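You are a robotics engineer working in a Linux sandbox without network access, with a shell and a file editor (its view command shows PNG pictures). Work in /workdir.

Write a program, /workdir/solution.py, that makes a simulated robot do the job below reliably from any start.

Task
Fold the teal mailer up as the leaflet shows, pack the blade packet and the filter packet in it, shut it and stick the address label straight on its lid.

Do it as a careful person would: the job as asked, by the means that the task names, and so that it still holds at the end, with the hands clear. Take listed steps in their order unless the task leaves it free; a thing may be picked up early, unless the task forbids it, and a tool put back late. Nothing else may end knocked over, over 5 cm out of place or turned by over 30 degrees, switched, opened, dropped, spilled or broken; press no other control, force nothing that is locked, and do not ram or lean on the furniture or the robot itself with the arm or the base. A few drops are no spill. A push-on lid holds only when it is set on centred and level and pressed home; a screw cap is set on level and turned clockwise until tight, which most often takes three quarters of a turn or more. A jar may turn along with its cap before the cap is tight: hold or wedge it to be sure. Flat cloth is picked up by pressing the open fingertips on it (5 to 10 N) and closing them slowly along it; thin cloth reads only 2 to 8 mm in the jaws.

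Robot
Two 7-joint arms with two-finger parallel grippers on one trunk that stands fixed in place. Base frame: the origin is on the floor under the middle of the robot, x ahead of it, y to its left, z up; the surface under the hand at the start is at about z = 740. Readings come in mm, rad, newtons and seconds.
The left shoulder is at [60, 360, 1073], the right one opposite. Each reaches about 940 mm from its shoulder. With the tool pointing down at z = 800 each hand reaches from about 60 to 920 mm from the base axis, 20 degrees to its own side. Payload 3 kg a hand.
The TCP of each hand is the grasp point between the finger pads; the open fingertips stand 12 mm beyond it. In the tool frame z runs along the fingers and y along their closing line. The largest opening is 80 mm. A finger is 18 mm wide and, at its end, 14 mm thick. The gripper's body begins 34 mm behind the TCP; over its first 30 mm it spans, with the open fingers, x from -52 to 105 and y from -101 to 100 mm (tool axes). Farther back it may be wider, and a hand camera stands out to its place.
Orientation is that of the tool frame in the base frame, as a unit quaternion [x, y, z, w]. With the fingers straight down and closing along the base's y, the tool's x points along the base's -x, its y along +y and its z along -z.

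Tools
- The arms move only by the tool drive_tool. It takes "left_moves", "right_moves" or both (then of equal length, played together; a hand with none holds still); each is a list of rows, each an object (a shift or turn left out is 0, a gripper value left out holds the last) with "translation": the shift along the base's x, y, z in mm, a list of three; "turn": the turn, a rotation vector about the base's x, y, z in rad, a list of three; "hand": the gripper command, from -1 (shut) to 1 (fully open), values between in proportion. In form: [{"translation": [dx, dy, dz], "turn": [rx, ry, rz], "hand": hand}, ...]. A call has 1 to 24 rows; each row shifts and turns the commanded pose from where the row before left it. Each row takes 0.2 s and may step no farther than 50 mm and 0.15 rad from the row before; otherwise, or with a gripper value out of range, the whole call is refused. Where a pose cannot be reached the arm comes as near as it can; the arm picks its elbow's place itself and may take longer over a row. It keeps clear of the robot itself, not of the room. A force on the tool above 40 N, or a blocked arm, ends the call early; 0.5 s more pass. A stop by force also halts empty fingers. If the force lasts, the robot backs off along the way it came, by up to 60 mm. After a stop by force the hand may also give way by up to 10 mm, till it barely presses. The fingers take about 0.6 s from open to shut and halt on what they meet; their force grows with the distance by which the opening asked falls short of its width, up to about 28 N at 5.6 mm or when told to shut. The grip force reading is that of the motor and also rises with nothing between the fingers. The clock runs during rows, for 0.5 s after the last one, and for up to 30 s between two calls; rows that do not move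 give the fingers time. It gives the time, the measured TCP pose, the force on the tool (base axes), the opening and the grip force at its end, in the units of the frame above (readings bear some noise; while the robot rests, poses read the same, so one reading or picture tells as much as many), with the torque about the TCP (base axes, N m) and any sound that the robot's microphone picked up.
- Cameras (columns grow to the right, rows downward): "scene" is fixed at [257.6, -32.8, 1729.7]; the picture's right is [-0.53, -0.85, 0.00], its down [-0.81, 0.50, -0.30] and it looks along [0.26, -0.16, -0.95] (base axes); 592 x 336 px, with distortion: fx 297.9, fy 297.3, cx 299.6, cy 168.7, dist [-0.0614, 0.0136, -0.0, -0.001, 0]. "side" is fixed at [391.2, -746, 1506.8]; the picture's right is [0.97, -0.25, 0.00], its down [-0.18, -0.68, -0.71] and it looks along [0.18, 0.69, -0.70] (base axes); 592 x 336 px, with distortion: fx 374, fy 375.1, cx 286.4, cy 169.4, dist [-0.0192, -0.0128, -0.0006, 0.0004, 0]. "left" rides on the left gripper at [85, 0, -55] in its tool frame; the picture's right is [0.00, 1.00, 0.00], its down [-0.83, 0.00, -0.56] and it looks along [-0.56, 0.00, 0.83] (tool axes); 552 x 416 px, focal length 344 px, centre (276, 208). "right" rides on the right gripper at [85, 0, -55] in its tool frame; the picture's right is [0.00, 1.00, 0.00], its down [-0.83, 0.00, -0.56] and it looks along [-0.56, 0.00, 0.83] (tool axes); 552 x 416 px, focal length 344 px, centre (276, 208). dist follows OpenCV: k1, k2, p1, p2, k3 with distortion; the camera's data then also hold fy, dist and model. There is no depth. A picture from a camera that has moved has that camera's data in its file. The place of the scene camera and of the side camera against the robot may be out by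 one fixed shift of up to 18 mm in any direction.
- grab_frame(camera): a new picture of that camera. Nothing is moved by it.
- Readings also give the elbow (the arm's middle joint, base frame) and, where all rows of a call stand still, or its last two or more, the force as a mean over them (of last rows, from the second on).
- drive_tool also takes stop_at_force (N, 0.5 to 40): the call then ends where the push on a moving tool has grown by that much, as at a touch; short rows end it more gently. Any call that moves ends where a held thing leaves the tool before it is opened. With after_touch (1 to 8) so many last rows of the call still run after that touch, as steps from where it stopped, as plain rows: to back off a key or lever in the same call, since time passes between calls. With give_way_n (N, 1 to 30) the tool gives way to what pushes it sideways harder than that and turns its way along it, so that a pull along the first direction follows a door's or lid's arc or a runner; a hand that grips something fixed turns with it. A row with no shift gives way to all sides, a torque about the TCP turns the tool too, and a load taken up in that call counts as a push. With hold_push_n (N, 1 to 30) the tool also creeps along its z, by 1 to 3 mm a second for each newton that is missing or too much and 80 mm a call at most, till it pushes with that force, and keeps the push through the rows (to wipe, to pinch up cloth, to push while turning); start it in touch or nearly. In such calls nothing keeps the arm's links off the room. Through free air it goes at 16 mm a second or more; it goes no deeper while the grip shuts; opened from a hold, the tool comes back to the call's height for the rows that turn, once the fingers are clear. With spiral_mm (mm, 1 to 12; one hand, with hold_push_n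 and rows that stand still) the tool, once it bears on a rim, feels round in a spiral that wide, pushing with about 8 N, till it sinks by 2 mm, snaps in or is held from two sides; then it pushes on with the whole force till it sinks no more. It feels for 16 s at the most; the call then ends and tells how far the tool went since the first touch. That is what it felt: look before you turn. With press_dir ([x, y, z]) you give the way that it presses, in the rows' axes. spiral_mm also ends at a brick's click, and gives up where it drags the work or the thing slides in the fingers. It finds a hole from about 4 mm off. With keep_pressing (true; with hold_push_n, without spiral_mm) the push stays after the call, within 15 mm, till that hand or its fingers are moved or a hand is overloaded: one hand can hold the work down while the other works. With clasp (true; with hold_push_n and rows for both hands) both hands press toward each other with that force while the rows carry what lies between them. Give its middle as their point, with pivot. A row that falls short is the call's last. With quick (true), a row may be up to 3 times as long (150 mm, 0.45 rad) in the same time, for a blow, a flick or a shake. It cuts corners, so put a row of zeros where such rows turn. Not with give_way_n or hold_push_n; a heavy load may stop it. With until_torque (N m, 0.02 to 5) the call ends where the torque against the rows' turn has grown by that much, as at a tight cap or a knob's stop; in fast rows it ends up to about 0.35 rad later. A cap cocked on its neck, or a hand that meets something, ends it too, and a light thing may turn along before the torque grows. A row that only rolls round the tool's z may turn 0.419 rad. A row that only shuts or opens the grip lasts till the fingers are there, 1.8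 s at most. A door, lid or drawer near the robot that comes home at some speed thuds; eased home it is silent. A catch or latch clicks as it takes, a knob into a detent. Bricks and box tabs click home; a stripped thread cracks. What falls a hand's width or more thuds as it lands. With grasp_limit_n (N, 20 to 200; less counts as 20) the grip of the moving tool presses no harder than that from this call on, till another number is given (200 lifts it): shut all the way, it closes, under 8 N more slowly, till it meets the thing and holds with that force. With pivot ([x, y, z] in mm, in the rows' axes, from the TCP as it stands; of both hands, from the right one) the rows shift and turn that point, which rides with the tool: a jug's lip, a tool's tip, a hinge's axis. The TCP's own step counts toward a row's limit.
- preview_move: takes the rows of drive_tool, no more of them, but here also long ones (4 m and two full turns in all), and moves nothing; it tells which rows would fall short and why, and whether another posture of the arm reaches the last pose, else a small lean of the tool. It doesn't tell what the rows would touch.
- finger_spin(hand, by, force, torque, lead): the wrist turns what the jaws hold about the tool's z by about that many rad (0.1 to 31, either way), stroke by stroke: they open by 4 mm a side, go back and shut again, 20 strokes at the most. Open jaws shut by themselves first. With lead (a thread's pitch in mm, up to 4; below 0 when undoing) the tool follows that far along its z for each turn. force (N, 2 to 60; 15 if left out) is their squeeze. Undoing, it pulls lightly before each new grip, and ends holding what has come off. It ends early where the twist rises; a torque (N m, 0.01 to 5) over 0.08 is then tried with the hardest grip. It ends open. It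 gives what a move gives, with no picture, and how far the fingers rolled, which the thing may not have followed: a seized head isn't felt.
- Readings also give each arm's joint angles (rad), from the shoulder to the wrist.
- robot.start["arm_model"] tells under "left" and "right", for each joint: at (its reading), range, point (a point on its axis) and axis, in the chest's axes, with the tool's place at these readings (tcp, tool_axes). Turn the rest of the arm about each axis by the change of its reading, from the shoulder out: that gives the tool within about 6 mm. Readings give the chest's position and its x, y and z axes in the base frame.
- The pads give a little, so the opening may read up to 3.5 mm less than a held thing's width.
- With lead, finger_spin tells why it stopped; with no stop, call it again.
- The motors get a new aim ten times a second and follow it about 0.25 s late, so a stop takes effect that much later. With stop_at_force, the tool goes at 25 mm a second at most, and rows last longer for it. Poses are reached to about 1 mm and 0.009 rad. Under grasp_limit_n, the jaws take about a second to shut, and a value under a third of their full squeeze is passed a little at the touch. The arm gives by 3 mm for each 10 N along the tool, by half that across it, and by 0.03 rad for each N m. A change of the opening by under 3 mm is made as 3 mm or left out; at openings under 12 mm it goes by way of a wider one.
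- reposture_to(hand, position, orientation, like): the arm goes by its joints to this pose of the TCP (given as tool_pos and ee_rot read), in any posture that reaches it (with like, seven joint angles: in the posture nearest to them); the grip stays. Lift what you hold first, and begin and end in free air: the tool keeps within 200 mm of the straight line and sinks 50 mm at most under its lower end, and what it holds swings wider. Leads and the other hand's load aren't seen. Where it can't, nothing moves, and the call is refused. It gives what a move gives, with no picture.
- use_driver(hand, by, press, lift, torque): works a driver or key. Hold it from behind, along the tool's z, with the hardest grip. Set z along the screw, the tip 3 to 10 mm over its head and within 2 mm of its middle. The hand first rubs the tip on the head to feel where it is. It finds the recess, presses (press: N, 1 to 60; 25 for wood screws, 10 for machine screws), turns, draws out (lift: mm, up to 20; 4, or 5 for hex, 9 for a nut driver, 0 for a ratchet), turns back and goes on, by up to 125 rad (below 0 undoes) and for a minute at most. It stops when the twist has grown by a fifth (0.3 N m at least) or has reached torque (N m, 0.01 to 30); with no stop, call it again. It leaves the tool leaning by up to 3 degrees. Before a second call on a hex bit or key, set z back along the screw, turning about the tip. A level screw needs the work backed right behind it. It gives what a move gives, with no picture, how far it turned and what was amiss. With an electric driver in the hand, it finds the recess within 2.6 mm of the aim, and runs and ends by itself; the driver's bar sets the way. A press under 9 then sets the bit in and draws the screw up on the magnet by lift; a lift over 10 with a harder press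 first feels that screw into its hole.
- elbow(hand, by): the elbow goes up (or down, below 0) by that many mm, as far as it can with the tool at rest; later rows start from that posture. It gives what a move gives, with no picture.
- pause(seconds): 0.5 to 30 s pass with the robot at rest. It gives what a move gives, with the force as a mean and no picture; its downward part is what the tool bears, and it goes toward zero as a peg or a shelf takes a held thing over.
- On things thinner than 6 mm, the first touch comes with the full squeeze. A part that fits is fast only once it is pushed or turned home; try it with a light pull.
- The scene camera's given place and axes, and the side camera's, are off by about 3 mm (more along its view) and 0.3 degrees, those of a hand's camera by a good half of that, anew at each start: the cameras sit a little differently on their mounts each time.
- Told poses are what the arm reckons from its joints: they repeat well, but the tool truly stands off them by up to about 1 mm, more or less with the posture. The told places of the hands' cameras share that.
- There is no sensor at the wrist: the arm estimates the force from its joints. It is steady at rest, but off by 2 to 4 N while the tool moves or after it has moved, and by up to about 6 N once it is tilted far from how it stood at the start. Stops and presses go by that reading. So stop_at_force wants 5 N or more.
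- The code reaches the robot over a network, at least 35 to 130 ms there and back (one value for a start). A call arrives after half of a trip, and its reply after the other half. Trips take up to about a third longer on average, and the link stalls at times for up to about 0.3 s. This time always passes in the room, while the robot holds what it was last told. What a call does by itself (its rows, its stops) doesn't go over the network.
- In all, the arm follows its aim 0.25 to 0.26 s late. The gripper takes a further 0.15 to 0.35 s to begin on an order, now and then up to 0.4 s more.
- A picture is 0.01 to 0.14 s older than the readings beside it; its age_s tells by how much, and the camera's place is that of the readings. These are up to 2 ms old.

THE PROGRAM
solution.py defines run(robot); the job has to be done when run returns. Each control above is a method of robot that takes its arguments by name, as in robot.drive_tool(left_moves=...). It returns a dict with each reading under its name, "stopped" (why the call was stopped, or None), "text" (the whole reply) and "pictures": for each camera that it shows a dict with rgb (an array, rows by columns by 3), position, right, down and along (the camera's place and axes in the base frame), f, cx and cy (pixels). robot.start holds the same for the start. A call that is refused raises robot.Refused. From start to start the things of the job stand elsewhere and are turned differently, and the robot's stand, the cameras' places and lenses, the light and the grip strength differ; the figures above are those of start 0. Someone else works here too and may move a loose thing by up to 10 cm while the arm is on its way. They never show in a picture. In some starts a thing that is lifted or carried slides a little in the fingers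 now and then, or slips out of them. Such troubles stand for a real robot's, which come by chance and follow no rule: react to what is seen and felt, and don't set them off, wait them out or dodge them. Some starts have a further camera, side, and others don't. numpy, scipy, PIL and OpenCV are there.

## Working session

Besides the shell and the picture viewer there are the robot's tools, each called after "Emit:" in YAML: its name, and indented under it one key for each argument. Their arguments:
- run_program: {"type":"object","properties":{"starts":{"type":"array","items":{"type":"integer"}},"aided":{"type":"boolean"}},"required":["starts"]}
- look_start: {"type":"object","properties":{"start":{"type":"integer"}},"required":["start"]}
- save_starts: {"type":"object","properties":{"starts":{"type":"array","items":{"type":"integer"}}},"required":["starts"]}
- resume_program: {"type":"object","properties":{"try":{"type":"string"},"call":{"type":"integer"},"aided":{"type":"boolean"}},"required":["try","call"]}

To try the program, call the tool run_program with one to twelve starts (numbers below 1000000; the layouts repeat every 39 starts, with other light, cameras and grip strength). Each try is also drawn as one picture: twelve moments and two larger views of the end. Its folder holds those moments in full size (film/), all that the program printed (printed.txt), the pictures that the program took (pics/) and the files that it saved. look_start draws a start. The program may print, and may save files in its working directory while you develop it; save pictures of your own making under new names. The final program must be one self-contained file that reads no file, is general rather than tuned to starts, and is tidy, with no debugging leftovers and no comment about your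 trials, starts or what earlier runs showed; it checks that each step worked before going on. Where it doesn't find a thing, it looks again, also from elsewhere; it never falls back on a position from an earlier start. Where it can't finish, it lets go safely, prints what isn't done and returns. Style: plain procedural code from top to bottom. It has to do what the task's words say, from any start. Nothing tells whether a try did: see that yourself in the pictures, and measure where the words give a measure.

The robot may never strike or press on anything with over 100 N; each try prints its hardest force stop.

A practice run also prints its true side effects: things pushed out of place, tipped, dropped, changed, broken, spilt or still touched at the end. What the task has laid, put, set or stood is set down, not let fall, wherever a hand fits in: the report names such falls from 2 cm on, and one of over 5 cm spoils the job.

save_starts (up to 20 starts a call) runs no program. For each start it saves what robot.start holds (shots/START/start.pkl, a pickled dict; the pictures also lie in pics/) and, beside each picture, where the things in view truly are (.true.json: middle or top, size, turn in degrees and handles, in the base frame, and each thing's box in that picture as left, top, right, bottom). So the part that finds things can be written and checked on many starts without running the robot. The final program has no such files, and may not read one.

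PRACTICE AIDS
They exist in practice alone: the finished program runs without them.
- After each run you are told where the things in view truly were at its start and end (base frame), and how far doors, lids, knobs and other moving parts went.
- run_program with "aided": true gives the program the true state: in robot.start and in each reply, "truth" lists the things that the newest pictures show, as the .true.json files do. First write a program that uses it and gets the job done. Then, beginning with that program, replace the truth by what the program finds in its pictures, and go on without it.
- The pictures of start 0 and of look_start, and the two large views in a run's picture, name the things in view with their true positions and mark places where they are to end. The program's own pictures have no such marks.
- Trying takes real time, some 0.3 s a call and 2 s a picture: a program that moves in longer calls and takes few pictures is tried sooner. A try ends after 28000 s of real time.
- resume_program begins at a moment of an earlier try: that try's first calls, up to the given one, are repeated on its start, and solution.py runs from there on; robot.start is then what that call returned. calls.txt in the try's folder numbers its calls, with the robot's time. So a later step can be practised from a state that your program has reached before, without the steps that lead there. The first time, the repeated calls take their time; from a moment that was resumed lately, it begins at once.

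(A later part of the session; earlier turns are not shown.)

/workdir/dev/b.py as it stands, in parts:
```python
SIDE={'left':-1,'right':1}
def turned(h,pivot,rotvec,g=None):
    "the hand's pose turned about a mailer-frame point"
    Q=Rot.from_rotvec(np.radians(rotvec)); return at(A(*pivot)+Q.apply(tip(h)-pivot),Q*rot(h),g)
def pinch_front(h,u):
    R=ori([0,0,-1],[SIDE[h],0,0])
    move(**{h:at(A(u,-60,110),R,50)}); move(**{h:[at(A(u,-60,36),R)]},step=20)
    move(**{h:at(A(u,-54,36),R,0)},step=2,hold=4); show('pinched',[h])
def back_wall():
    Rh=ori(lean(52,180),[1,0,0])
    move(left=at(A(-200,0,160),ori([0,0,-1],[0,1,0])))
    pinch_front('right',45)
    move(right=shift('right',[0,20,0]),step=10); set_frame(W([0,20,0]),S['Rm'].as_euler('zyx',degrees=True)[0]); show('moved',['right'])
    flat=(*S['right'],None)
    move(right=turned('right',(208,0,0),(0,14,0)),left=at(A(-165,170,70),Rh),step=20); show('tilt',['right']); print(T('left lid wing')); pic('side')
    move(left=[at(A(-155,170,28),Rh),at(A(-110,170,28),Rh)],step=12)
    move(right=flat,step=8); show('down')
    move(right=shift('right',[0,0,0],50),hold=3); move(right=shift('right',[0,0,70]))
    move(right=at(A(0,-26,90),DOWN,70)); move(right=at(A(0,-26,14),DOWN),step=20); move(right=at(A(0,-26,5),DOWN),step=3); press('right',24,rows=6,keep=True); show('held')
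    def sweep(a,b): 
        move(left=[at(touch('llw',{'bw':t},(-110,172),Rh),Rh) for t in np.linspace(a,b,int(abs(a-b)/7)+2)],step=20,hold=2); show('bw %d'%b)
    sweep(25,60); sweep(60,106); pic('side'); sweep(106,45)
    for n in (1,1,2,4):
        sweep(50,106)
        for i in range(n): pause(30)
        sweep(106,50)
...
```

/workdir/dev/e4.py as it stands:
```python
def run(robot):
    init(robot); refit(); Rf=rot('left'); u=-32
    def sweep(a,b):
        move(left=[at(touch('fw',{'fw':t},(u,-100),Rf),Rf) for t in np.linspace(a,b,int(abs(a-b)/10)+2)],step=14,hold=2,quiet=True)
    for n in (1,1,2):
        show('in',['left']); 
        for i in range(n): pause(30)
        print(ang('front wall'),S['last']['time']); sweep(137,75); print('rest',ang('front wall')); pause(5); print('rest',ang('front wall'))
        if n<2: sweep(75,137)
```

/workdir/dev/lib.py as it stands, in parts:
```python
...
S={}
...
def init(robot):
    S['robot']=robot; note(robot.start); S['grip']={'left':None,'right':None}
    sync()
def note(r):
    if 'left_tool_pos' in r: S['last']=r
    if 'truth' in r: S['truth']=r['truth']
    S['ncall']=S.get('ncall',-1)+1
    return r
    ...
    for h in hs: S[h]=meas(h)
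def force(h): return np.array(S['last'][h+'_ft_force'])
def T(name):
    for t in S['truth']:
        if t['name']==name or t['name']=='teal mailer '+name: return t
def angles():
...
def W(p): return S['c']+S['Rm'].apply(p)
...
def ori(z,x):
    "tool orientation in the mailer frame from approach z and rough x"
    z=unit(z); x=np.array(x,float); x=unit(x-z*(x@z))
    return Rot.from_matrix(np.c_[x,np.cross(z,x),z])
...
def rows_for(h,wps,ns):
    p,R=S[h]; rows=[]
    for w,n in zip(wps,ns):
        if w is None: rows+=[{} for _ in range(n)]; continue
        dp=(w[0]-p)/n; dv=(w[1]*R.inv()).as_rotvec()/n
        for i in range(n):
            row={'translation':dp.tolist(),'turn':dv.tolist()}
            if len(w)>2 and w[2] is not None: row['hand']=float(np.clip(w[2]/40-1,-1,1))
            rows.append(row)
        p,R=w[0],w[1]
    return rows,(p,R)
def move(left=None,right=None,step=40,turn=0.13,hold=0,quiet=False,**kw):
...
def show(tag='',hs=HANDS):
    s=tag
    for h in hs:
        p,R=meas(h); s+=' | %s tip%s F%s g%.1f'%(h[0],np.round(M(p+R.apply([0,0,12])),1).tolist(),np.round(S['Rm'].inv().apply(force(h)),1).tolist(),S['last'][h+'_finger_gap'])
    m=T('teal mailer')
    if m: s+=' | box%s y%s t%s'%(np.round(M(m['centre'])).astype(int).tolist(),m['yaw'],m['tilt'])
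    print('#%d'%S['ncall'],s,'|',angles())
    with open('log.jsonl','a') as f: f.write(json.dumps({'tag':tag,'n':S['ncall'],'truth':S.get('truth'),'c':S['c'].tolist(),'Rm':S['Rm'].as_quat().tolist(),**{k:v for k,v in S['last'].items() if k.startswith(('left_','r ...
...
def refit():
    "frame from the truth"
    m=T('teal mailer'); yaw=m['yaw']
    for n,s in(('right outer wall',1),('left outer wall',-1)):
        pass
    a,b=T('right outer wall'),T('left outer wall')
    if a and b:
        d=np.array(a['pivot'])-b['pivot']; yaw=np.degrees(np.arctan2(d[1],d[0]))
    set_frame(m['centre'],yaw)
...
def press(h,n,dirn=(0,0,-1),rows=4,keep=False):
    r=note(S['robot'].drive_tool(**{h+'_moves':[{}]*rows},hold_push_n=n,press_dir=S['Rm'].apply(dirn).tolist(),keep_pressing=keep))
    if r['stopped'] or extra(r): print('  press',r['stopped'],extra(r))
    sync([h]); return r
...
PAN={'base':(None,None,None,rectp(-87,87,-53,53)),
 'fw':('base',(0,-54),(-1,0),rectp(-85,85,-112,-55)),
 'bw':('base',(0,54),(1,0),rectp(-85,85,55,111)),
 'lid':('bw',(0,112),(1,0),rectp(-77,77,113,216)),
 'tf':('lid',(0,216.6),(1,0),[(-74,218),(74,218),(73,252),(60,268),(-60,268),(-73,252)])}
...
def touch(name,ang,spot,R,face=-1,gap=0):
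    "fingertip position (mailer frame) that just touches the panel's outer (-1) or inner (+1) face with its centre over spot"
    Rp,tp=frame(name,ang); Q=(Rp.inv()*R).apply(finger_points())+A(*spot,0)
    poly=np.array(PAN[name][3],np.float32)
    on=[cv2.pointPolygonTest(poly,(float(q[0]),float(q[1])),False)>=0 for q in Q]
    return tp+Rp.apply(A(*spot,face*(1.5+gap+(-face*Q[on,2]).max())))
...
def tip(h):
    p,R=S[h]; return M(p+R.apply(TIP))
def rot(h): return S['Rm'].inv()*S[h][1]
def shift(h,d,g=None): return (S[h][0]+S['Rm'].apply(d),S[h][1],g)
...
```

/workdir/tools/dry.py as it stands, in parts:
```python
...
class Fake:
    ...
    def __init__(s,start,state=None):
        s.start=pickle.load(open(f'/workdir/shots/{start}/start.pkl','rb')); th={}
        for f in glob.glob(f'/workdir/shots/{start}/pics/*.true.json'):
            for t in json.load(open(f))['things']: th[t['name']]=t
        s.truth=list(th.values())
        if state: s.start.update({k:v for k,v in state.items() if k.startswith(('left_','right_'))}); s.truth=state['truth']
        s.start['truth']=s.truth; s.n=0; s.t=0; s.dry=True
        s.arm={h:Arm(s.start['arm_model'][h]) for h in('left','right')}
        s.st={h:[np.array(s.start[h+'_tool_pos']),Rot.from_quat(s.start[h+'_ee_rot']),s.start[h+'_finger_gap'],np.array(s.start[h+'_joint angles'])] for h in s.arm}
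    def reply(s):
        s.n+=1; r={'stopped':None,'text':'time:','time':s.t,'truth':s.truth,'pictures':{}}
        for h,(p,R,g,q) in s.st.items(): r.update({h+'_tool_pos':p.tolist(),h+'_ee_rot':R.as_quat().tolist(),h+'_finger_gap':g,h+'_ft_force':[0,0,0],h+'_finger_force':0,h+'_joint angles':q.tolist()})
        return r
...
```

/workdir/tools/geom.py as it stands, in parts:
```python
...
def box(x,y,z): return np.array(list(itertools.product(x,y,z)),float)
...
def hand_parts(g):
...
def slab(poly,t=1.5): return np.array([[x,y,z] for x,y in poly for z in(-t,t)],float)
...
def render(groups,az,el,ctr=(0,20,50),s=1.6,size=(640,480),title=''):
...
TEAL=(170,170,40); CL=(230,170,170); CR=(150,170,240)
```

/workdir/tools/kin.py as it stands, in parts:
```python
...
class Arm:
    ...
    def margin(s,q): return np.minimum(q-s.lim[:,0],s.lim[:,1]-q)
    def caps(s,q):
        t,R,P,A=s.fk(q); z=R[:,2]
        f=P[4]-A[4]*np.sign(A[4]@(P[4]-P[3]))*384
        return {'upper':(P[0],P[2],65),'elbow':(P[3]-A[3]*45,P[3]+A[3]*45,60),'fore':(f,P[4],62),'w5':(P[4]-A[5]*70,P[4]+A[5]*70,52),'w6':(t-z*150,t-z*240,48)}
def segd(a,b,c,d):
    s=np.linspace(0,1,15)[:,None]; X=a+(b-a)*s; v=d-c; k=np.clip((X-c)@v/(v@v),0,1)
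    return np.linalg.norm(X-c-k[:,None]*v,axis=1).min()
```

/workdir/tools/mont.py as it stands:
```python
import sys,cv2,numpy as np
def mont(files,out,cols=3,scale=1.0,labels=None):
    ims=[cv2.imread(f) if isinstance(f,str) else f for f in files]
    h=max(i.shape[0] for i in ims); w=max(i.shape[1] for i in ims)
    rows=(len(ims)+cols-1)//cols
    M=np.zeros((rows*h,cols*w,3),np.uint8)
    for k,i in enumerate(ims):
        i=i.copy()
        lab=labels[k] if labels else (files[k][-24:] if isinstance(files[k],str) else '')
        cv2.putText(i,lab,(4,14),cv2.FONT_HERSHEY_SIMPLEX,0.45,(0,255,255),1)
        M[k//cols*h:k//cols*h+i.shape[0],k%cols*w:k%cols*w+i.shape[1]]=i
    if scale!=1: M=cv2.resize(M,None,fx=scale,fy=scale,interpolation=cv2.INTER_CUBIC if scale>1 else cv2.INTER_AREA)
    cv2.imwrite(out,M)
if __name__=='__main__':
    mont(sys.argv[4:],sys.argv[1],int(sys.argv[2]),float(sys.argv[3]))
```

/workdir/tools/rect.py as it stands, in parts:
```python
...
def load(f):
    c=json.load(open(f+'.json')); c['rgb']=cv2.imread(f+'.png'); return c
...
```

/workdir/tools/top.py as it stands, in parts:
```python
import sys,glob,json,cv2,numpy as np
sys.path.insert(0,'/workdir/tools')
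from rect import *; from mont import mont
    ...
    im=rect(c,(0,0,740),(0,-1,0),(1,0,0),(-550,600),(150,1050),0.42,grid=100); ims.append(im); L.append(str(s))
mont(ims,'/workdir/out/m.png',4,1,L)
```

```bash
cd /workdir
cat > tools/sim.py <<'E'
"offline replica with floating hands. usage: sim.py PROG.py [start] [key=val...]"
import sys,json,glob,pickle,numpy as np,os,mujoco,time
sys.path.insert(0,'/workdir/tools')
from geom import *; from kin import *
from mont import mont
H=('left','right')
LONG={'fw':'front wall','bw':'back wall','lid':'lid','tf':'tuck flap'}
for s,n in(('r','right'),('l','left')):
    for k,v in dict(fe='front ear',be='back ear',ow='outer wall',wt='wall top',iw='inner wall',lw='lid wing').items(): LONG[s+k]=n+' '+v
MY={k:{'fw':.23,'bw':.23,'lid':.21,'tf':.2}.get(k) or {'fe':.07,'be':.07,'ow':.15,'wt':.14,'iw':.14,'lw':.13}[k[1:]] for k in LONG}
def fl(a): return ' '.join('%.6g'%x for x in np.ravel(a))
def wq(R): return np.roll(R.as_quat(),1)
class Sim:
    class Refused(Exception): pass
    def __init__(s,start=31,edge=465,mu=0.75,c=None,yaw=None,rest={},ik=True,lock=(),err=(0,0,0)):
        s.start=pickle.load(open(f'/workdir/shots/{start}/start.pkl','rb')); th={}
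        for f in glob.glob(f'/workdir/shots/{start}/pics/*.true.json'):
            for t in json.load(open(f))['things']: th[t['name']]=t
        c=c or th['teal mailer']['centre'][:2]; yaw=th['teal mailer']['yaw'] if yaw is None else yaw
        s.err=np.array(err,float); assets=''; s.verts={}
        def mesh(n,V,x=''):
            nonlocal assets; assets+=f'<mesh name="{n}" vertex="{fl(V/1000)}"/>'; s.verts[n]=V
            return f'<geom name="{n}" type="mesh" mesh="{n}" {x}/>'
        def panel(n):
            par,pv,ax,poly=PAN[n]
            j=f'<joint name="{n}" pos="{fl(np.r_[pv,0]/1000)}" axis="{fl([*ax,0])}" armature="2e-5" damping="0.002" range="-170 180"/>' if par else '<freejoint name="base"/>'
            at='' if par else f'pos="{c[0]/1000} {c[1]/1000} 0.7416" euler="0 0 {yaw}"'
            return f'<body name="{n}" {at}>{j}{mesh(n,slab(poly),"density=%r friction=%r"%("150","0.5"))}'+''.join(panel(k) for k in PAN if PAN[k][0]==n)+'</body>'
        bodies=panel('base'); eq=act=''
        for h in H:
            P=hand_parts(0); g=lambda n:mesh(h[0].upper()+n,P[n],f'mass="0" friction="{mu}" priority="2"')
            b=''.join(f'<joint name="{h}{i}" type="slide" axis="{fl(np.eye(3)[i])}" stiffness="5500" damping="250"/>' for i in range(3))
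            b+=f'<joint name="{h}b" type="ball" stiffness="33" damping="1.5"/><inertial pos="0 0 0" mass="2" diaginertia=".02 .02 .02"/>'
            b+=''.join(g(n) for n in P if n[0]!='f')
            for sg,n in((1,'f+'),(-1,'f-')):
                b+=f'<body name="{h}{n}" gravcomp="1"><joint name="{h}{n}" type="slide" axis="0 {sg} 0" damping="60" armature="0.3"/><inertial pos="0 0 0" mass=".05" diaginertia="1e-5 1e-5 1e-5"/>{g(n+"tip")}{g(n+"mid")}</body>'
            bodies+=f'<body name="{h}" gravcomp="1">{b}</body>'
            eq+=f'<joint joint1="{h}f+" joint2="{h}f-" solref="0.002 1" solimp="0.99 0.999 0.001"/>'
            act+=f'<position joint="{h}f+" kp="20000" forcerange="-56 56"/>'
        s.things={}
        for n in('blade packet','filter packet','label feeder'):
            if n not in th: continue
            t=th[n]; V=box(*[(-x/2,x/2) for x in t['size']]); s.things[n]=t['size']
            bodies+=f'<body name="{n}" pos="{t["centre"][0]/1000} {t["centre"][1]/1000} {(740.1+t["size"][2]/2)/1000}" euler="0 0 {t["yaw"]}"><freejoint/>{mesh(n,V,"density=%r friction=%r"%("500","0.5"))}</body>'
        ex=''.join(f'<exclude body1="{h}f+" body2="{h}f-"/>' for h in H)+''.join(f'<exclude body1="{x}ow" body2="{x}iw"/>' for x in 'lr')
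        xml=f'''<mujoco><option timestep="0.001" integrator="implicitfast" cone="elliptic" impratio="10"><flag multiccd="enable"/></option>
<default><geom solref="0.003 1" solimp="0.97 0.995 0.0005"/></default><asset>{assets}</asset>
<worldbody><geom name="table" type="box" pos="{edge/1000+.35} 0 0.725" size=".35 1 .015" friction="0.7" priority="1"/>{bodies}</worldbody>
<contact>{ex}</contact><equality>{eq}</equality><actuator>{act}</actuator></mujoco>'''
        s.m=m=mujoco.MjModel.from_xml_string(xml); s.d=d=mujoco.MjData(m); s.edge=edge
        s.K=list(LONG); s.j=np.array([m.joint(k).id for k in s.K]); s.qa=m.jnt_qposadr[s.j]; s.my=np.array([MY[k] for k in s.K])
        s.rest=np.radians([rest.get(k,0) for k in s.K]); s.mx=np.where(s.rest!=0,np.abs(s.rest)/0.644+0.175,0); d.qpos[s.qa]=s.rest; s.relax=np.where(s.rest!=0,0.85,1.0); s.locked=set()
        for x in lock:
            for k in('ow','wt','iw'): i=s.K.index(x+k); d.qpos[s.qa[i]]=np.pi/2
        s.ha={h:m.joint(h+'0').qposadr[0] for h in H}; s.ik=ik
        s.arm={h:Arm(s.start['arm_model'][h]) for h in H}; s.q={h:np.array(s.start[h+'_joint angles']) for h in H}
        s.cmd={h:[np.array(s.start[h+'_tool_pos']),Rot.from_quat(s.start[h+'_ee_rot']),80.] for h in H}; s.g={h:80. for h in H}; s.keep={}
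        for h in H: s.place(h)
        s.n=-1; s.log={}; s.W={}; s.shots=[]; s.gn=[m.geom(i).name for i in range(m.ngeom)]; s.tick(30); s.start.update(s.reply())
    def place(s,h):
        a=s.ha[h]; p,R,g=s.cmd[h]; s.d.qpos[a:a+9]=np.r_[(p+s.err)/1000,wq(R),g/2000,g/2000]; s.aim(h,p,R)
    def aim(s,h,p,R): a=s.ha[h]; s.m.qpos_spring[a:a+7]=np.r_[(p+s.err)/1000,wq(R)]
    def force(s,h): a=s.ha[h]; return 5500*(s.d.qpos[a:a+3]-s.m.qpos_spring[a:a+3])
    def tick(s,n=1):
        m,d=s.m,s.d
        for _ in range(n):
            q=d.qpos[s.qa]; s.mx=np.maximum(s.mx,np.abs(q)); e0=0.19+0.42*np.maximum(s.mx-0.19,0)
            s.relax=np.where(np.abs(q-s.rest)>0.95*e0*s.relax,s.relax+(0.85-s.relax)*0.01/7,s.relax); e=e0*s.relax
            s.rest=np.clip(s.rest,q-e,q+e); k=s.my/e0; r=s.rest.copy()
            for x in 'lr':
                I=[s.K.index(x+n) for n in('ow','wt','iw')]
                if x not in s.locked and abs(q[I[0]]-np.pi/2)<0.08 and abs(q[I].sum()-1.5*np.pi)<0.06: s.locked.add(x); print('   click',x)
                if x in s.locked: k[I]=8; r[I]=np.pi/2
            m.jnt_stiffness[s.j]=k; m.qpos_spring[s.qa]=r
            for i,h in enumerate(H):
                if h in s.keep:
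                    N,u=s.keep[h]; dv=u*np.clip(1.5*(N+s.force(h)@u),-16,16)*0.01; s.cmd[h][0]=s.cmd[h][0]+dv; a=s.ha[h]; m.qpos_spring[a:a+3]+=dv/1000
                t=s.cmd[h][2]; t=t if t>0.01 else -6; s.g[h]+=np.clip(t-s.g[h],-1.35,1.35); d.ctrl[i]=max(s.g[h],0 if s.gap(h)<0.3 else -6)/2000
            mujoco.mj_step(m,d,10); s.nt=getattr(s,'nt',0)+1
            if s.nt%5==0:
                f=np.zeros(6); tot={}
                for i,(a,b) in enumerate(d.contact.geom):
                    a,b=sorted((s.gn[a],s.gn[b]))
                    if a[0] in 'LR' or s.verbose and 'table' not in(a,b): mujoco.mj_contactForce(m,d,i,f); tot[a,b]=tot.get((a,b),0)+f[0]
                for k,v in tot.items(): s.log[k]=max(s.log.get(k,0),v)
    verbose=False
    def gap(s,h): a=s.ha[h]; return 1000*(s.d.qpos[a+7]+s.d.qpos[a+8])
    def truth(s):
        d=s.d; out=[]
        for n,k in [('teal mailer','base')]+[(n,n) for n in s.things]:
            b=d.body(k); R=b.xmat.reshape(3,3)
            out.append({'name':n,'centre':(b.xpos*1000).round(1).tolist(),'yaw':round(float(np.degrees(np.arctan2(R[1,0],R[0,0]))),1),'tilt':round(float(np.degrees(np.arccos(min(1,R[2,2]))))),'size':s.things.get(n)})
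        for k,a,j in zip(s.K,s.qa,s.j): out.append({'name':'teal mailer '+LONG[k],'now':round(float(np.degrees(d.qpos[a])),1),'pivot':(d.xanchor[j]*1000).tolist(),'centre':(d.body(k).xipos*1000).tolist()})
        return out
    def reply(s,stopped=None):
        s.n+=1; r={'stopped':stopped,'text':'time:','time':s.d.time,'truth':s.truth(),'pictures':{}}
        for h in H:
            a=s.ha[h]; q=s.d.qpos
            r.update({h+'_tool_pos':(q[a:a+3]*1000-s.err).tolist(),h+'_ee_rot':np.roll(q[a+3:a+7],-1).tolist(),h+'_finger_gap':max(0,s.gap(h)),h+'_ft_force':s.force(h).tolist(),h+'_finger_force':0,h+'_joint angles':s.q[h].tolist()})
        return r
    def report(s):
        c=' '.join('%s/%s:%.0f'%(a.replace('tip',''),b,v) for (a,b),v in sorted(s.log.items()) if v>0.05)
        w=' '.join('!%s=%s'%kv for kv in s.W.items()); s.log={}; s.W={}
        return c+' '+w
    def snap(s,tag=''):
        G=[{},{},{},{}]; b=s.d.body('base'); yaw=np.arctan2(b.xmat[3],b.xmat[0]); Q=Rot.from_euler('z',-yaw); c=np.r_[b.xpos[:2]*1000,740]
        for n,V in s.verts.items():
            b=s.d.body(s.m.geom(n).bodyid[0]); G[0 if n in PAN else 1 if n[0]=='L' else 2 if n[0]=='R' else 3][n]=Q.apply(V@b.xmat.reshape(3,3).T+b.xpos*1000-c)
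        s.shots.append((tag,list(zip(G,(TEAL,CL,CR,(200,200,200))))))
    def film(s,views=((-60,30),),cols=4,size=(400,320),sc=0.85):
        ims=[render(g,az,el,ctr=np.array([0,20,70]),s=sc,size=size,title=t) for t,g in s.shots for az,el in views]
        if ims: mont(ims,'/workdir/out/sim.png',cols,1,['']*len(ims))
    def check(s,hs):
        if not s.ik: return
        def w(k,v,t=''):
            if v<s.W.get(k,(1e9,))[0]: s.W[k]=(round(float(v),2),t)
        for h in hs:
            s.q[h],e=s.arm[h].ik(s.cmd[h][0],s.cmd[h][1].as_matrix(),s.q[h],it=14); mg=s.arm[h].margin(s.q[h])
            if e>3: w(h+'_unreach',-e)
            if mg.min()<0.08: w(h+'_lim',mg.min(),'j%d'%(mg.argmin()+1))
        C={h:s.arm[h].caps(s.q[h]) for h in H}
        for a,A in C['left'].items():
            for b,B in C['right'].items():
                dd=segd(A[0],A[1],B[0],B[1])-A[2]-B[2]
                if dd<15: w('arms',dd,a+'/'+b)
        for h in hs:
            z=min((min(c[0][2],c[1][2])-c[2],n) for n,c in C[h].items())
            if z[0]<770: w(h+'_low',z[0]-740,z[1])
    def pause(s,seconds): s.tick(int(seconds*100)); return s.reply()
    def grab_frame(s,camera): return s.reply()
    def reposture_to(s,hand,position,orientation,like=None):
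        s.keep.pop(hand,None); s.cmd[hand][:2]=np.array(position),Rot.from_quat(orientation); s.place(hand); s.g[hand]=s.cmd[hand][2]
        if like is not None: s.q[hand]=np.array(like,float)
        for i in range(4): s.q[hand],e=s.arm[hand].ik(s.cmd[hand][0],s.cmd[hand][1].as_matrix(),s.q[hand])
        s.check([hand]); s.tick(20); return s.reply()
    def drive_tool(s,left_moves=None,right_moves=None,hold_push_n=None,press_dir=None,keep_pressing=False,stop_at_force=None,**kw):
        mv={h:m for h,m in(('left',left_moves),('right',right_moves)) if m}; N=len(next(iter(mv.values()))); assert N<=24; stop=None
        for h in mv:
            s.keep.pop(h,None)
            if hold_push_n: s.keep[h]=(hold_push_n,np.array(press_dir,float) if press_dir is not None else s.cmd[h][1].apply([0,0,1]))
        F0={h:s.force(h) for h in mv}
        if hold_push_n:
            for i in range(500):
                if all(-s.force(h)@s.keep[h][1]>0.8*hold_push_n for h in mv): break
                s.tick()
        for i in range(N):
            D={h:(np.array(m[i].get('translation',[0,0,0.])),np.array(m[i].get('turn',[0,0,0.]))) for h,m in mv.items()}; n=20
            for h,(dp,v) in D.items():
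                assert np.linalg.norm(dp)<=50.001 and np.linalg.norm(v)<=0.1501,(dp,v)
                if 'hand' in mv[h][i]: s.cmd[h][2]=(mv[h][i]['hand']+1)*40
                if stop_at_force: n=max(n,int(np.linalg.norm(dp)/25*100))
            dR={h:Rot.from_rotvec(v/n) for h,(dp,v) in D.items()}
            for k in range(n):
                for h,(dp,v) in D.items(): S=s.cmd[h]; S[0]=S[0]+dp/n; S[1]=dR[h]*S[1]; s.aim(h,S[0],S[1])
                s.tick()
                if k%4==3:
                    for h in H:
                        a=s.m.joint(h+'0').dofadr[0]; F=s.d.qfrc_constraint[a:a+3]
                        if np.linalg.norm(F)>40: stop='40 N on '+h; s.keep.pop(h,None)
                        elif stop_at_force and h in mv and np.linalg.norm(F-F0[h])>stop_at_force: stop='touch '+h
                    if stop: break
            s.check(mv)
            if stop: break
        if stop:
            for h in mv: a=s.ha[h]; s.cmd[h][0]=s.d.qpos[a:a+3]*1000-s.err; s.aim(h,*s.cmd[h][:2])
        s.tick(50)
        if not keep_pressing:
            for h in mv: s.keep.pop(h,None)
        return s.reply(stop)
def go(files,fn='run',views=((-60,30),),cols=4,**kw):
    rb=Sim(**kw); G={}
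    for f in files: exec(compile(open('/workdir/'+f).read(),f,'exec'),G)
    sh=G['show']
    def show(tag='',*a,**k):
        sh(tag,*a,**k); r=rb.report()
        if r.strip(): print('       ',r)
        if not tag.startswith('.'): rb.snap(tag)
    G['show']=show; os.chdir('/workdir/out'); t=time.time()
    try: G[fn](rb) if isinstance(fn,str) else fn(G,rb)
    finally: print('calls',rb.n,'time',round(rb.d.time),'cpu',round(time.time()-t)); rb.film(views,cols)
    return rb
E
cat > /tmp/t.py <<'E'
import sys; sys.path.insert(0,'/workdir/tools'); from sim import *
go(['dev/lib.py','dev/a.py'])
E
python3 /tmp/t.py 2>&1 | tail -30
```

```text
#3 down | l tip[-149.5, 75.0, -0.0] F[-0.0, 0.0, 5.0] g0.0 | r tip[149.5, 75.0, -0.0] F[-0.0, 0.0, 5.0] g0.0 | box[0, 0, 2] y-90.0 t0 | 
        Lf+/table:2 Lf-/table:2 Rf+/table:2 Rf-/table:2 
#4 in | l tip[-144.1, 69.4, 0.0] F[-3.1, 1.9, 5.0] g0.0 | r tip[144.1, 69.4, 0.0] F[3.1, 1.9, 5.0] g0.0 | box[0, 0, 2] y-90.0 t0 | 
        Lf+/table:18 Lf-/table:1 Rf+/table:3 Rf-/table:16 
#5 pushed | l tip[-142.4, 69.0, 0.0] F[3.0, 1.8, 5.0] g0.0 | r tip[143.6, 69.0, 0.0] F[3.8, 1.8, 5.0] g0.0 | box[1, 0, 2] y-90.0 t0 | 
        Lf+/lbe:3 Lf+/low:3 Lf+/table:22 Lf-/lbe:1 Lf-/table:13 Rf+/rbe:3 Rf+/table:12 Rf-/rbe:6 Rf-/row:3 Rf-/table:26 !arms=(14.5, 'w5/w5')
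[550.  -60.5 740. ]
#10 held | l tip[-32.5, -103.4, -20.9] F[0.0, -0.1, -0.0] g0.0 | r tip[11.3, 27.7, 9.0] F[0.0, 0.1, 14.0] g80.0 | box[0, 1, 2] y-90.0 t0 | 
        Lf+mid/fw:1 Lf+/low:0 Rf+/base:8 Rf+/table:1 Rf-/base:8 Rf-/table:3 !left_low=(17.83, 'w5')
#11 fw 60 | l tip[-32.6, -87.1, 35.0] F[-0.5, -4.7, -1.6] g0.0 | r tip[11.3, 28.1, 11.4] F[-0.1, 2.6, 14.0] g80.0 | box[0, 2, 8] y-90.1 t6 | bw=6 fw=40
        Lf+mid/fw:8 Lf+/fw:5 Lf-mid/fw:5 Lf-/fw:2 Rf+/base:9 Rf-/base:9 !left_low=(11.36, 'w5')
#12 fw 137 | l tip[-32.5, -22.9, 34.1] F[-0.1, -6.0, 5.0] g0.0 | r tip[11.3, 28.0, 9.0] F[-0.2, 2.1, 14.0] g80.0 | box[0, 2, 2] y-90.2 t0 | fw=134 lfe=-5 rfe=-5
        Lf+mid/fw:1 Lf+/fw:7 Lf-/fw:3 Rf+/base:8 Rf-/base:7 
#14 fw 70 | l tip[-32.5, -79.2, 40.5] F[-0.0, 0.0, 0.0] g0.0 | r tip[11.3, 27.8, 9.0] F[0.1, 0.8, 14.0] g80.0 | box[0, 3, 2] y-90.5 t0 | fw=80
        Lf+/fw:5 Lf-/fw:3 Rf+/base:9 Rf-/base:8 
#15 up | l tip[-72.5, -119.2, 160.5] F[0.0, 0.0, -0.0] g0.0 | r tip[11.3, 27.7, 126.5] F[0.0, 0.0, -0.0] g80.0 | box[0, 3, 2] y-90.5 t0 | fw=80
calls 16 time 52 cpu 22
```

```bash
cd /workdir && python3 -m cProfile -s tottime /tmp/t.py 2>&1 | grep -A14 tottime | cut -c1-150
```

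```text
   ncalls  tottime  percall  cumtime  percall filename:lineno(function)
     5203   18.660    0.004   18.660    0.004 {built-in method mujoco._functions.mj_step}
     2489    1.007    0.000   20.104    0.008 sim.py:64(tick)
        8    0.349    0.044    0.644    0.080 geom.py:57(render)
     1537    0.206    0.000    0.268    0.000 kin.py:8(fk)
7652/3834    0.167    0.000    0.235    0.000 numeric.py:1219(roll)
     6156    0.141    0.000    0.184    0.000 _index_tricks_impl.py:344(__getitem__)
      189    0.139    0.001    0.718    0.004 kin.py:14(ik)
    26445    0.123    0.000    0.123    0.000 _methods.py:98(_clip)
     8979    0.094    0.000    0.135    0.000 function_base.py:26(linspace)
    26445    0.074    0.000    0.300    0.000 fromnumeric.py:2241(clip)
    23710    0.072    0.000    0.072    0.000 {method 'reduce' of 'numpy.ufunc' objects}
     2975    0.066    0.000    0.185    0.000 kin.py:29(segd)
    73/38    0.064    0.001    0.366    0.010 {built-in method _imp.exec_dynamic}
      372    0.052    0.000    0.052    0.000 {built-in method marshal.loads}
```

```bash
cd /workdir && python3 - <<'E'
s=open('tools/sim.py').read()
s=s.replace('timestep="0.001"','timestep="0.0025"').replace('solref="0.003 1" solimp="0.97 0.995 0.0005"','solref="0.005 1" solimp="0.99 0.999 0.0003"').replace('mj_step(m,d,10)','mj_step(m,d,4)').replace('solref="0.002 1"','solref="0.005 1"')
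s=s.replace("err=(0,0,0)):","err=(0,0,0),things=()):").replace("for n in('blade packet','filter packet','label feeder'):","for n in things:")
s=s.replace("*0.01/7,","*0.01/7*s.fast,").replace("    verbose=False","    verbose=False; fast=1").replace("s.tick(int(seconds*100)); return","s.fast=max(1,seconds/0.6); s.tick(int(seconds*100/s.fast)); s.fast=1; return")
open('tools/sim.py','w').write(s)
s=open('dev/lib.py').read()
s+='''
SIDE={'left':-1,'right':1}
OTHER={'left':'right','right':'left'}
def tool(cam,lean=0,toward=0,s=1):
    "camera azimuth, lean and its azimuth in the mailer frame; s=-1 mirrors"
    if s<0: cam,toward=180-cam,180-toward
    c,t=np.radians([cam,toward])
    return Rot.from_rotvec(np.radians(lean)*A(-np.sin(t),np.cos(t),0))*ori([0,0,-1],[np.cos(c),np.sin(c),0])
HOME=Rot.from_quat([0,1,0,0])
def split(h,R):
    "swing and twist from the home orientation, the twist within the wrist's range"
    x,y,z,w=(R*HOME.inv()).as_quat(); t=2*np.arctan2(z,w)*SIDE[h]; t=((t+2.1)%(2*np.pi)-2.1)*SIDE[h]
    return (R*HOME.inv()*Rot.from_rotvec([0,0,-t])).as_rotvec(),t
def swing(h,w):
    "waypoints to w that turn the wrist the way it can go"
    (p0,R0),(p1,R1)=S[h],w[:2]; (a0,t0),(a1,t1)=split(h,R0),split(h,R1)
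    n=int(max(np.linalg.norm(p1-p0)/45,(abs(t1-t0)+np.linalg.norm(a1-a0))/0.14))+1
    return [(p0+k*(p1-p0),Rot.from_rotvec(a0+k*(a1-a0))*Rot.from_rotvec([0,0,t0+k*(t1-t0)])*HOME,w[2]) for k in np.arange(1,n+1)/n]
def fly(**plan): return move(**{h:swing(h,w) for h,w in plan.items()},step=48,turn=0.148)
def turned(h,pivot,rotvec,g=None):
    Q=Rot.from_rotvec(np.radians(rotvec)); return at(A(*pivot)+Q.apply(tip(h)-pivot),Q*rot(h),g)
'''
open('dev/lib.py','w').write(s)
E
cat > dev/c.py <<'E'
def hold_flap(h):
    s=SIDE[h]; R=tool(0,15,0,s)
    fly(**{h:at(A(s*150,0,110),R,70)}); move(**{h:at(A(s*150,0,9),R)},step=25); press(h,20,rows=5,keep=True)
def front_ear(h):
    s=SIDE[h]; n=h[0]+'fe'; R=tool(-90); st={'fw':80}
    P=[touch(n,{**st,n:a},(s*124,-78),R,gap=(6 if a==0 else 0)) for a in(0,15,30,45,60,75,90,105,120,135,145)]
    fly(**{h:at(P[0]+A(0,0,80),R,0)}); move(**{h:at(P[0],R)},step=25); show('ear0',[h])
    move(**{h:[at(p,R) for p in P[1:]]},step=8,hold=2); show('ear',[h])
    move(**{h:[at(p,R) for p in P[-2:4:-1]]+[at(P[4]+A(s*4,0,0),R),at(P[4]+A(s*4,0,70),R)]},step=20); show('ear up',[h])
def pinch_front(h,u):
    s=SIDE[h]; R=tool(0,0,0,s)
    fly(**{h:at(A(s*u,-60,120),R,40)}); move(**{h:[at(A(s*u,-60,36),R)]},step=20)
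    move(**{h:at(A(s*u,-60,36),R,0)},hold=4); move(**{h:at(A(s*u,-54,36),R,0)},step=2); show('pinched',[h])
def flap(h):
    s=SIDE[h]; o=OTHER[h]; c=h[0]; R=tool(-90,30,0,s); v=-10
    fly(**{h:at(A(s*240,v,70),R,0)})
    flat=(*S[o],None)
    move(**{o:turned(o,(-s*208,0,0),(0,s*-5,0)),h:at(A(s*235,v,10),R)},step=12); 
    move(**{h:at(A(s*212,v,10),R)},step=8); show('tilt')
    move(**{o:flat},step=4); press(o,8,rows=4,keep=True); show('down')
    way=[]
    for a in np.linspace(20,90,8):
        Ra=tool(-90,30*min(1,(90-a)/40),0,s); way.append(at(touch(c+'iw',{c+'ow':a},(s*194,v),Ra),Ra))
    move(**{h:way},step=12); show('raised')
    R=tool(-90)
    def inner(u,z,g): return at(A(s*(u+14+g/2),v,z),R,g)
    way=[inner(85,104,0),inner(70,98,10),inner(55,85,26),inner(42,68,42)]
    move(**{h:way},step=6); show('over')
    move(**{h:[inner(42,50,42),inner(48,36,34),inner(55,28,26)]},step=5); show('down')
    move(**{h:[inner(65,26,12),inner(71,26,0)]},step=2,hold=5); show('shut')
    move(**{h:inner(66,26,12+10)},hold=3); move(**{h:shift(h,[0,0,80])}); show('off')
def run(robot):
    init(robot); refit()
    fly(left=at(A(-120,-80,130),tool(-90),0))
    hold_flap('right'); front_ear('left'); move(right=shift('right',[0,0,100])); 
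    move(left=at(A(-200,-20,110),tool(-90)))
    refit(); pinch_front('right',62); flap('left')
E
cat > /tmp/t.py <<'E'
import sys; sys.path.insert(0,'/workdir/tools'); from sim import *
go(['dev/lib.py','dev/c.py'],c=(554,-56),yaw=-91,rest={'fw':80},views=((-75,20),))
E
python3 /tmp/t.py 2>&1 | tail -40
```

```text
#6 ear0 | l tip[-124.0, -81.1, 21.1] F[0.0, 0.0, 0.0] g0.0 | box[0, 0, 2] y-91.0 t0 | fw=80
        Rf+/riw:12 Rf-/riw:12 
#7 ear | l tip[-63.1, -22.4, 31.5] F[-2.0, 1.2, 0.7] g0.0 | box[11, 12, 2] y-94.4 t0 | fw=73 lfe=152
        Lf-mid/lfe:36 Lf-/lfe:5 Rf+/riw:14 Rf+/rwt:11 Rf-/riw:12 Rf-/row:3 Rf-/rwt:12 
#8 ear up | l tip[-126.4, -35.1, 99.2] F[0.0, 0.0, -0.0] g0.0 | box[11, 11, 2] y-94.3 t0 | fw=80 lfe=86 low=-1
        Lf-mid/lfe:1 Lf-/lfe:2 Rf+/rwt:10 Rf-/row:5 Rf-/rwt:9 
#14 pinched | r tip[62.1, -54.0, 32.5] F[-0.1, -0.2, -0.0] g2.9 | box[0, 0, 5] y-94.4 t2 | bw=1 fw=89 lfe=86 low=-2
        Rf+/fw:40 Rf-/fw:46 
#17 tilt | l tip[-212.0, -10.0, 10.0] F[-0.0, 0.0, 0.0] g0.0 | r tip[65.8, -54.0, 45.0] F[0.0, 0.0, -0.1] g0.6 | box[2, 0, 25] y-94.4 t7 | bw=1 fw=87 lfe=86 low=-3 row=1
        Rf+/fw:43 Rf-/fw:47 
#19 down | l tip[-212.0, -10.0, 10.0] F[-0.0, 0.0, -0.0] g0.0 | r tip[61.7, -54.1, 23.5] F[-1.8, -0.7, 7.7] g1.7 | box[2, 0, 2] y-94.3 t1 | fw=92 lfe=86 lid=-1
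        Lf-/liw:5 Rf+/fw:44 Rf-/fw:46 
  STOP 40 N on left
#20 raised | l tip[-209.9, -10.0, 7.2] F[-0.3, -0.0, 1.5] g0.0 | r tip[62.0, -54.2, 21.5] F[-0.6, -1.1, 7.6] g2.9 | box[3, 0, 2] y-94.4 t0 | fw=90 lfe=86
        Lbody/table:2 Lf+/table:30 Rf+/fw:60 Rf-/fw:48 
  STOP 40 N on right
#21 over | l tip[-139.8, -10.0, 67.6] F[0.0, -0.0, 0.0] g0.0 | r tip[62.1, -54.0, 17.1] F[0.0, -0.3, 0.3] g0.5 | box[3, 1, 3] y-94.3 t1 | fw=90 lfe=86 low=-2 row=1
        Rf+/fw:69 Rf-/fw:54 
#22 down | l tip[-82.0, -10.0, 28.0] F[0.0, -0.0, 0.0] g26.0 | r tip[62.1, -54.0, 17.0] F[0.0, -0.0, -0.0] g3.0 | box[3, 0, 4] y-94.4 t2 | bw=1 fw=89 lfe=86 low=-1
        Rbody/fw:25 Rf+/fw:45 Rf-/fw:50 !arms=(2.54, 'w5/w5')
#23 shut | l tip[-83.8, -10.0, 25.9] F[6.7, 0.1, -0.8] g2.8 | r tip[60.9, -54.0, 17.2] F[-6.6, -0.1, 0.8] g2.8 | box[2, 0, 4] y-94.3 t2 | bw=1 fw=88 lfe=89 low=-1
        Lf+/lfe:28 Lf-/lfe:33 Rbody/fw:22 Rf+/fw:40 Rf-/fw:35 !arms=(5.35, 'w5/w5')
#25 off | l tip[-91.0, -10.0, 106.0] F[0.0, -0.0, -0.0] g22.0 | r tip[62.1, -54.0, 17.0] F[0.0, -0.1, -0.0] g3.0 | box[3, 1, 4] y-94.4 t1 | bw=1 fw=87 lfe=86 low=-2
        Lf+/lfe:14 Lf-/lfe:21 Rbody/fw:25 Rf+/fw:48 Rf-/fw:43 !arms=(12.05, 'w5/w5')
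calls 25 time 46 cpu 8
```

View /workdir/out/sim.png

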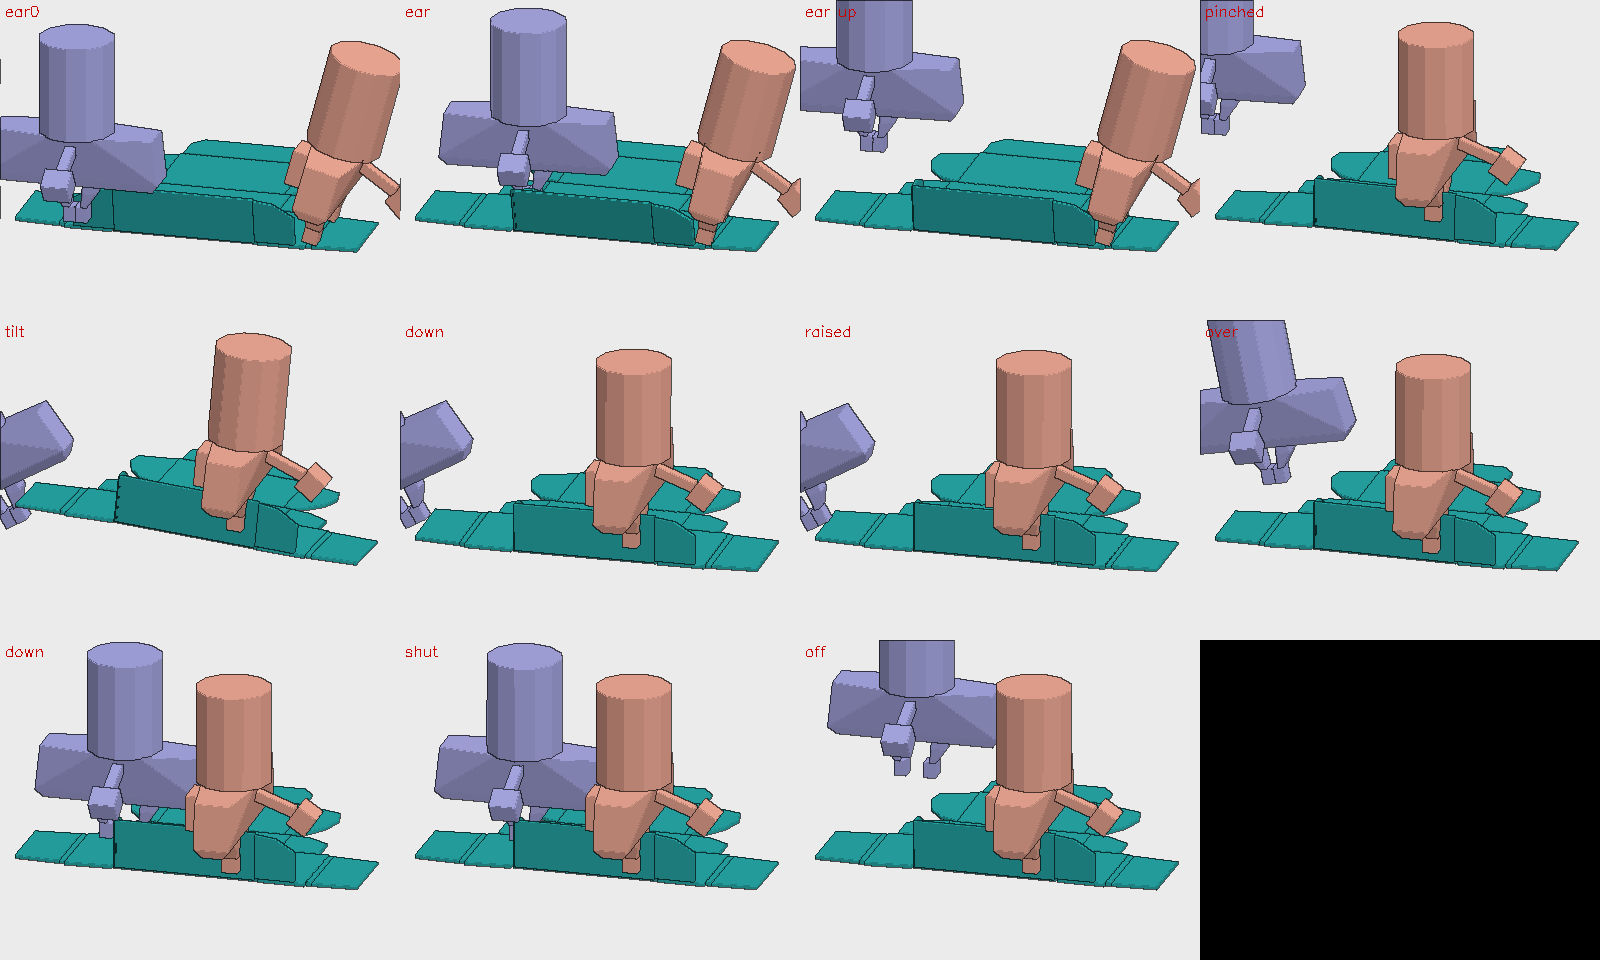

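```bash
cd /workdir && python3 - <<'E'
s=open('tools/sim.py').read()
s=s.replace("""            nonlocal assets; assets+=""","""            nonlocal assets; lo,hi=V.min(0),V.max(0)
            if len(V)==8 and np.all((V==lo)|(V==hi)):
                s.verts[n]=V; return f'<geom name="{n}" type="box" pos="{fl((lo+hi)/2000)}" size="{fl((hi-lo)/2000)}" {x}/>'
            assets+=""")
s=s.replace("d.ctrl[i]=max(s.g[h],0 if s.gap(h)<0.3 else -6)/2000","d.ctrl[i]=s.g[h]/2000").replace('damping="60" armature="0.3"','damping="100" armature="0.5" range="0 0.041" solreflimit="0.005 1" solimplimit="0.99 0.999 0.001"')
s=s.replace('solimp="0.99 0.999 0.0003"','solimp="0.98 0.995 0.0003"').replace("""f'mass="0" friction="{mu}" priority="2"')""","""f'mass="0" friction="{mu}" priority="2"')""")
open('tools/sim.py','w').write(s)
E
cat > /tmp/t2.py <<'E'
import sys; sys.path.insert(0,'/workdir/tools'); from sim import *
def f(G,rb):
    G['init'](rb); G['refit'](); G['pinch_front']('right',62)
    G['show']('.a'); G['pause'](0.5); G['show']('.a'); G['press']('right',8,keep=True); G['show']('.b'); rb.tick(500); G['pause'](0.5); G['show']('.b')
go(['dev/lib.py','dev/c.py'],f,c=(554,-56),yaw=-91,rest={'fw':80},views=((-75,20),))
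E
python3 /tmp/t2.py 2>&1 | tail -40 | cut -c1-250
```

```text
#4 pinched | r tip[62.0, -54.1, 36.0] F[-0.0, -0.3, 0.1] g2.7 | box[0, 0, 2] y-91.0 t0 | fw=90
        Rf+/fw:28 Rf-/fw:28 
#4 .a | l tip[-223.6, -61.7, 306.1] F[0.0, 0.0, 0.0] g80.0 | r tip[62.0, -54.1, 36.0] F[-0.0, -0.3, 0.1] g2.7 | box[0, 0, 2] y-91.0 t0 | fw=90
#5 .a | l tip[-223.6, -61.7, 306.1] F[0.0, 0.0, 0.0] g80.0 | r tip[62.0, -54.1, 36.0] F[-0.0, -0.3, 0.1] g2.7 | box[0, 0, 2] y-91.0 t0 | fw=90
        Rf+/fw:28 Rf-/fw:28 
#6 .b | l tip[-223.6, -61.7, 306.1] F[0.0, 0.0, 0.0] g80.0 | r tip[62.0, -54.0, 35.4] F[0.0, -0.3, 7.9] g2.7 | box[0, 0, 2] y-91.0 t0 | fw=90
        Rf+/fw:28 Rf-/fw:28 
#7 .b | l tip[-223.6, -61.7, 306.1] F[0.0, 0.0, 0.0] g80.0 | r tip[62.0, -54.0, 34.4] F[0.0, -0.2, 7.9] g2.7 | box[0, 0, 2] y-91.0 t0 | fw=90
        Rf+/fw:28 Rf-/fw:28 
calls 7 time 15 cpu 2
```

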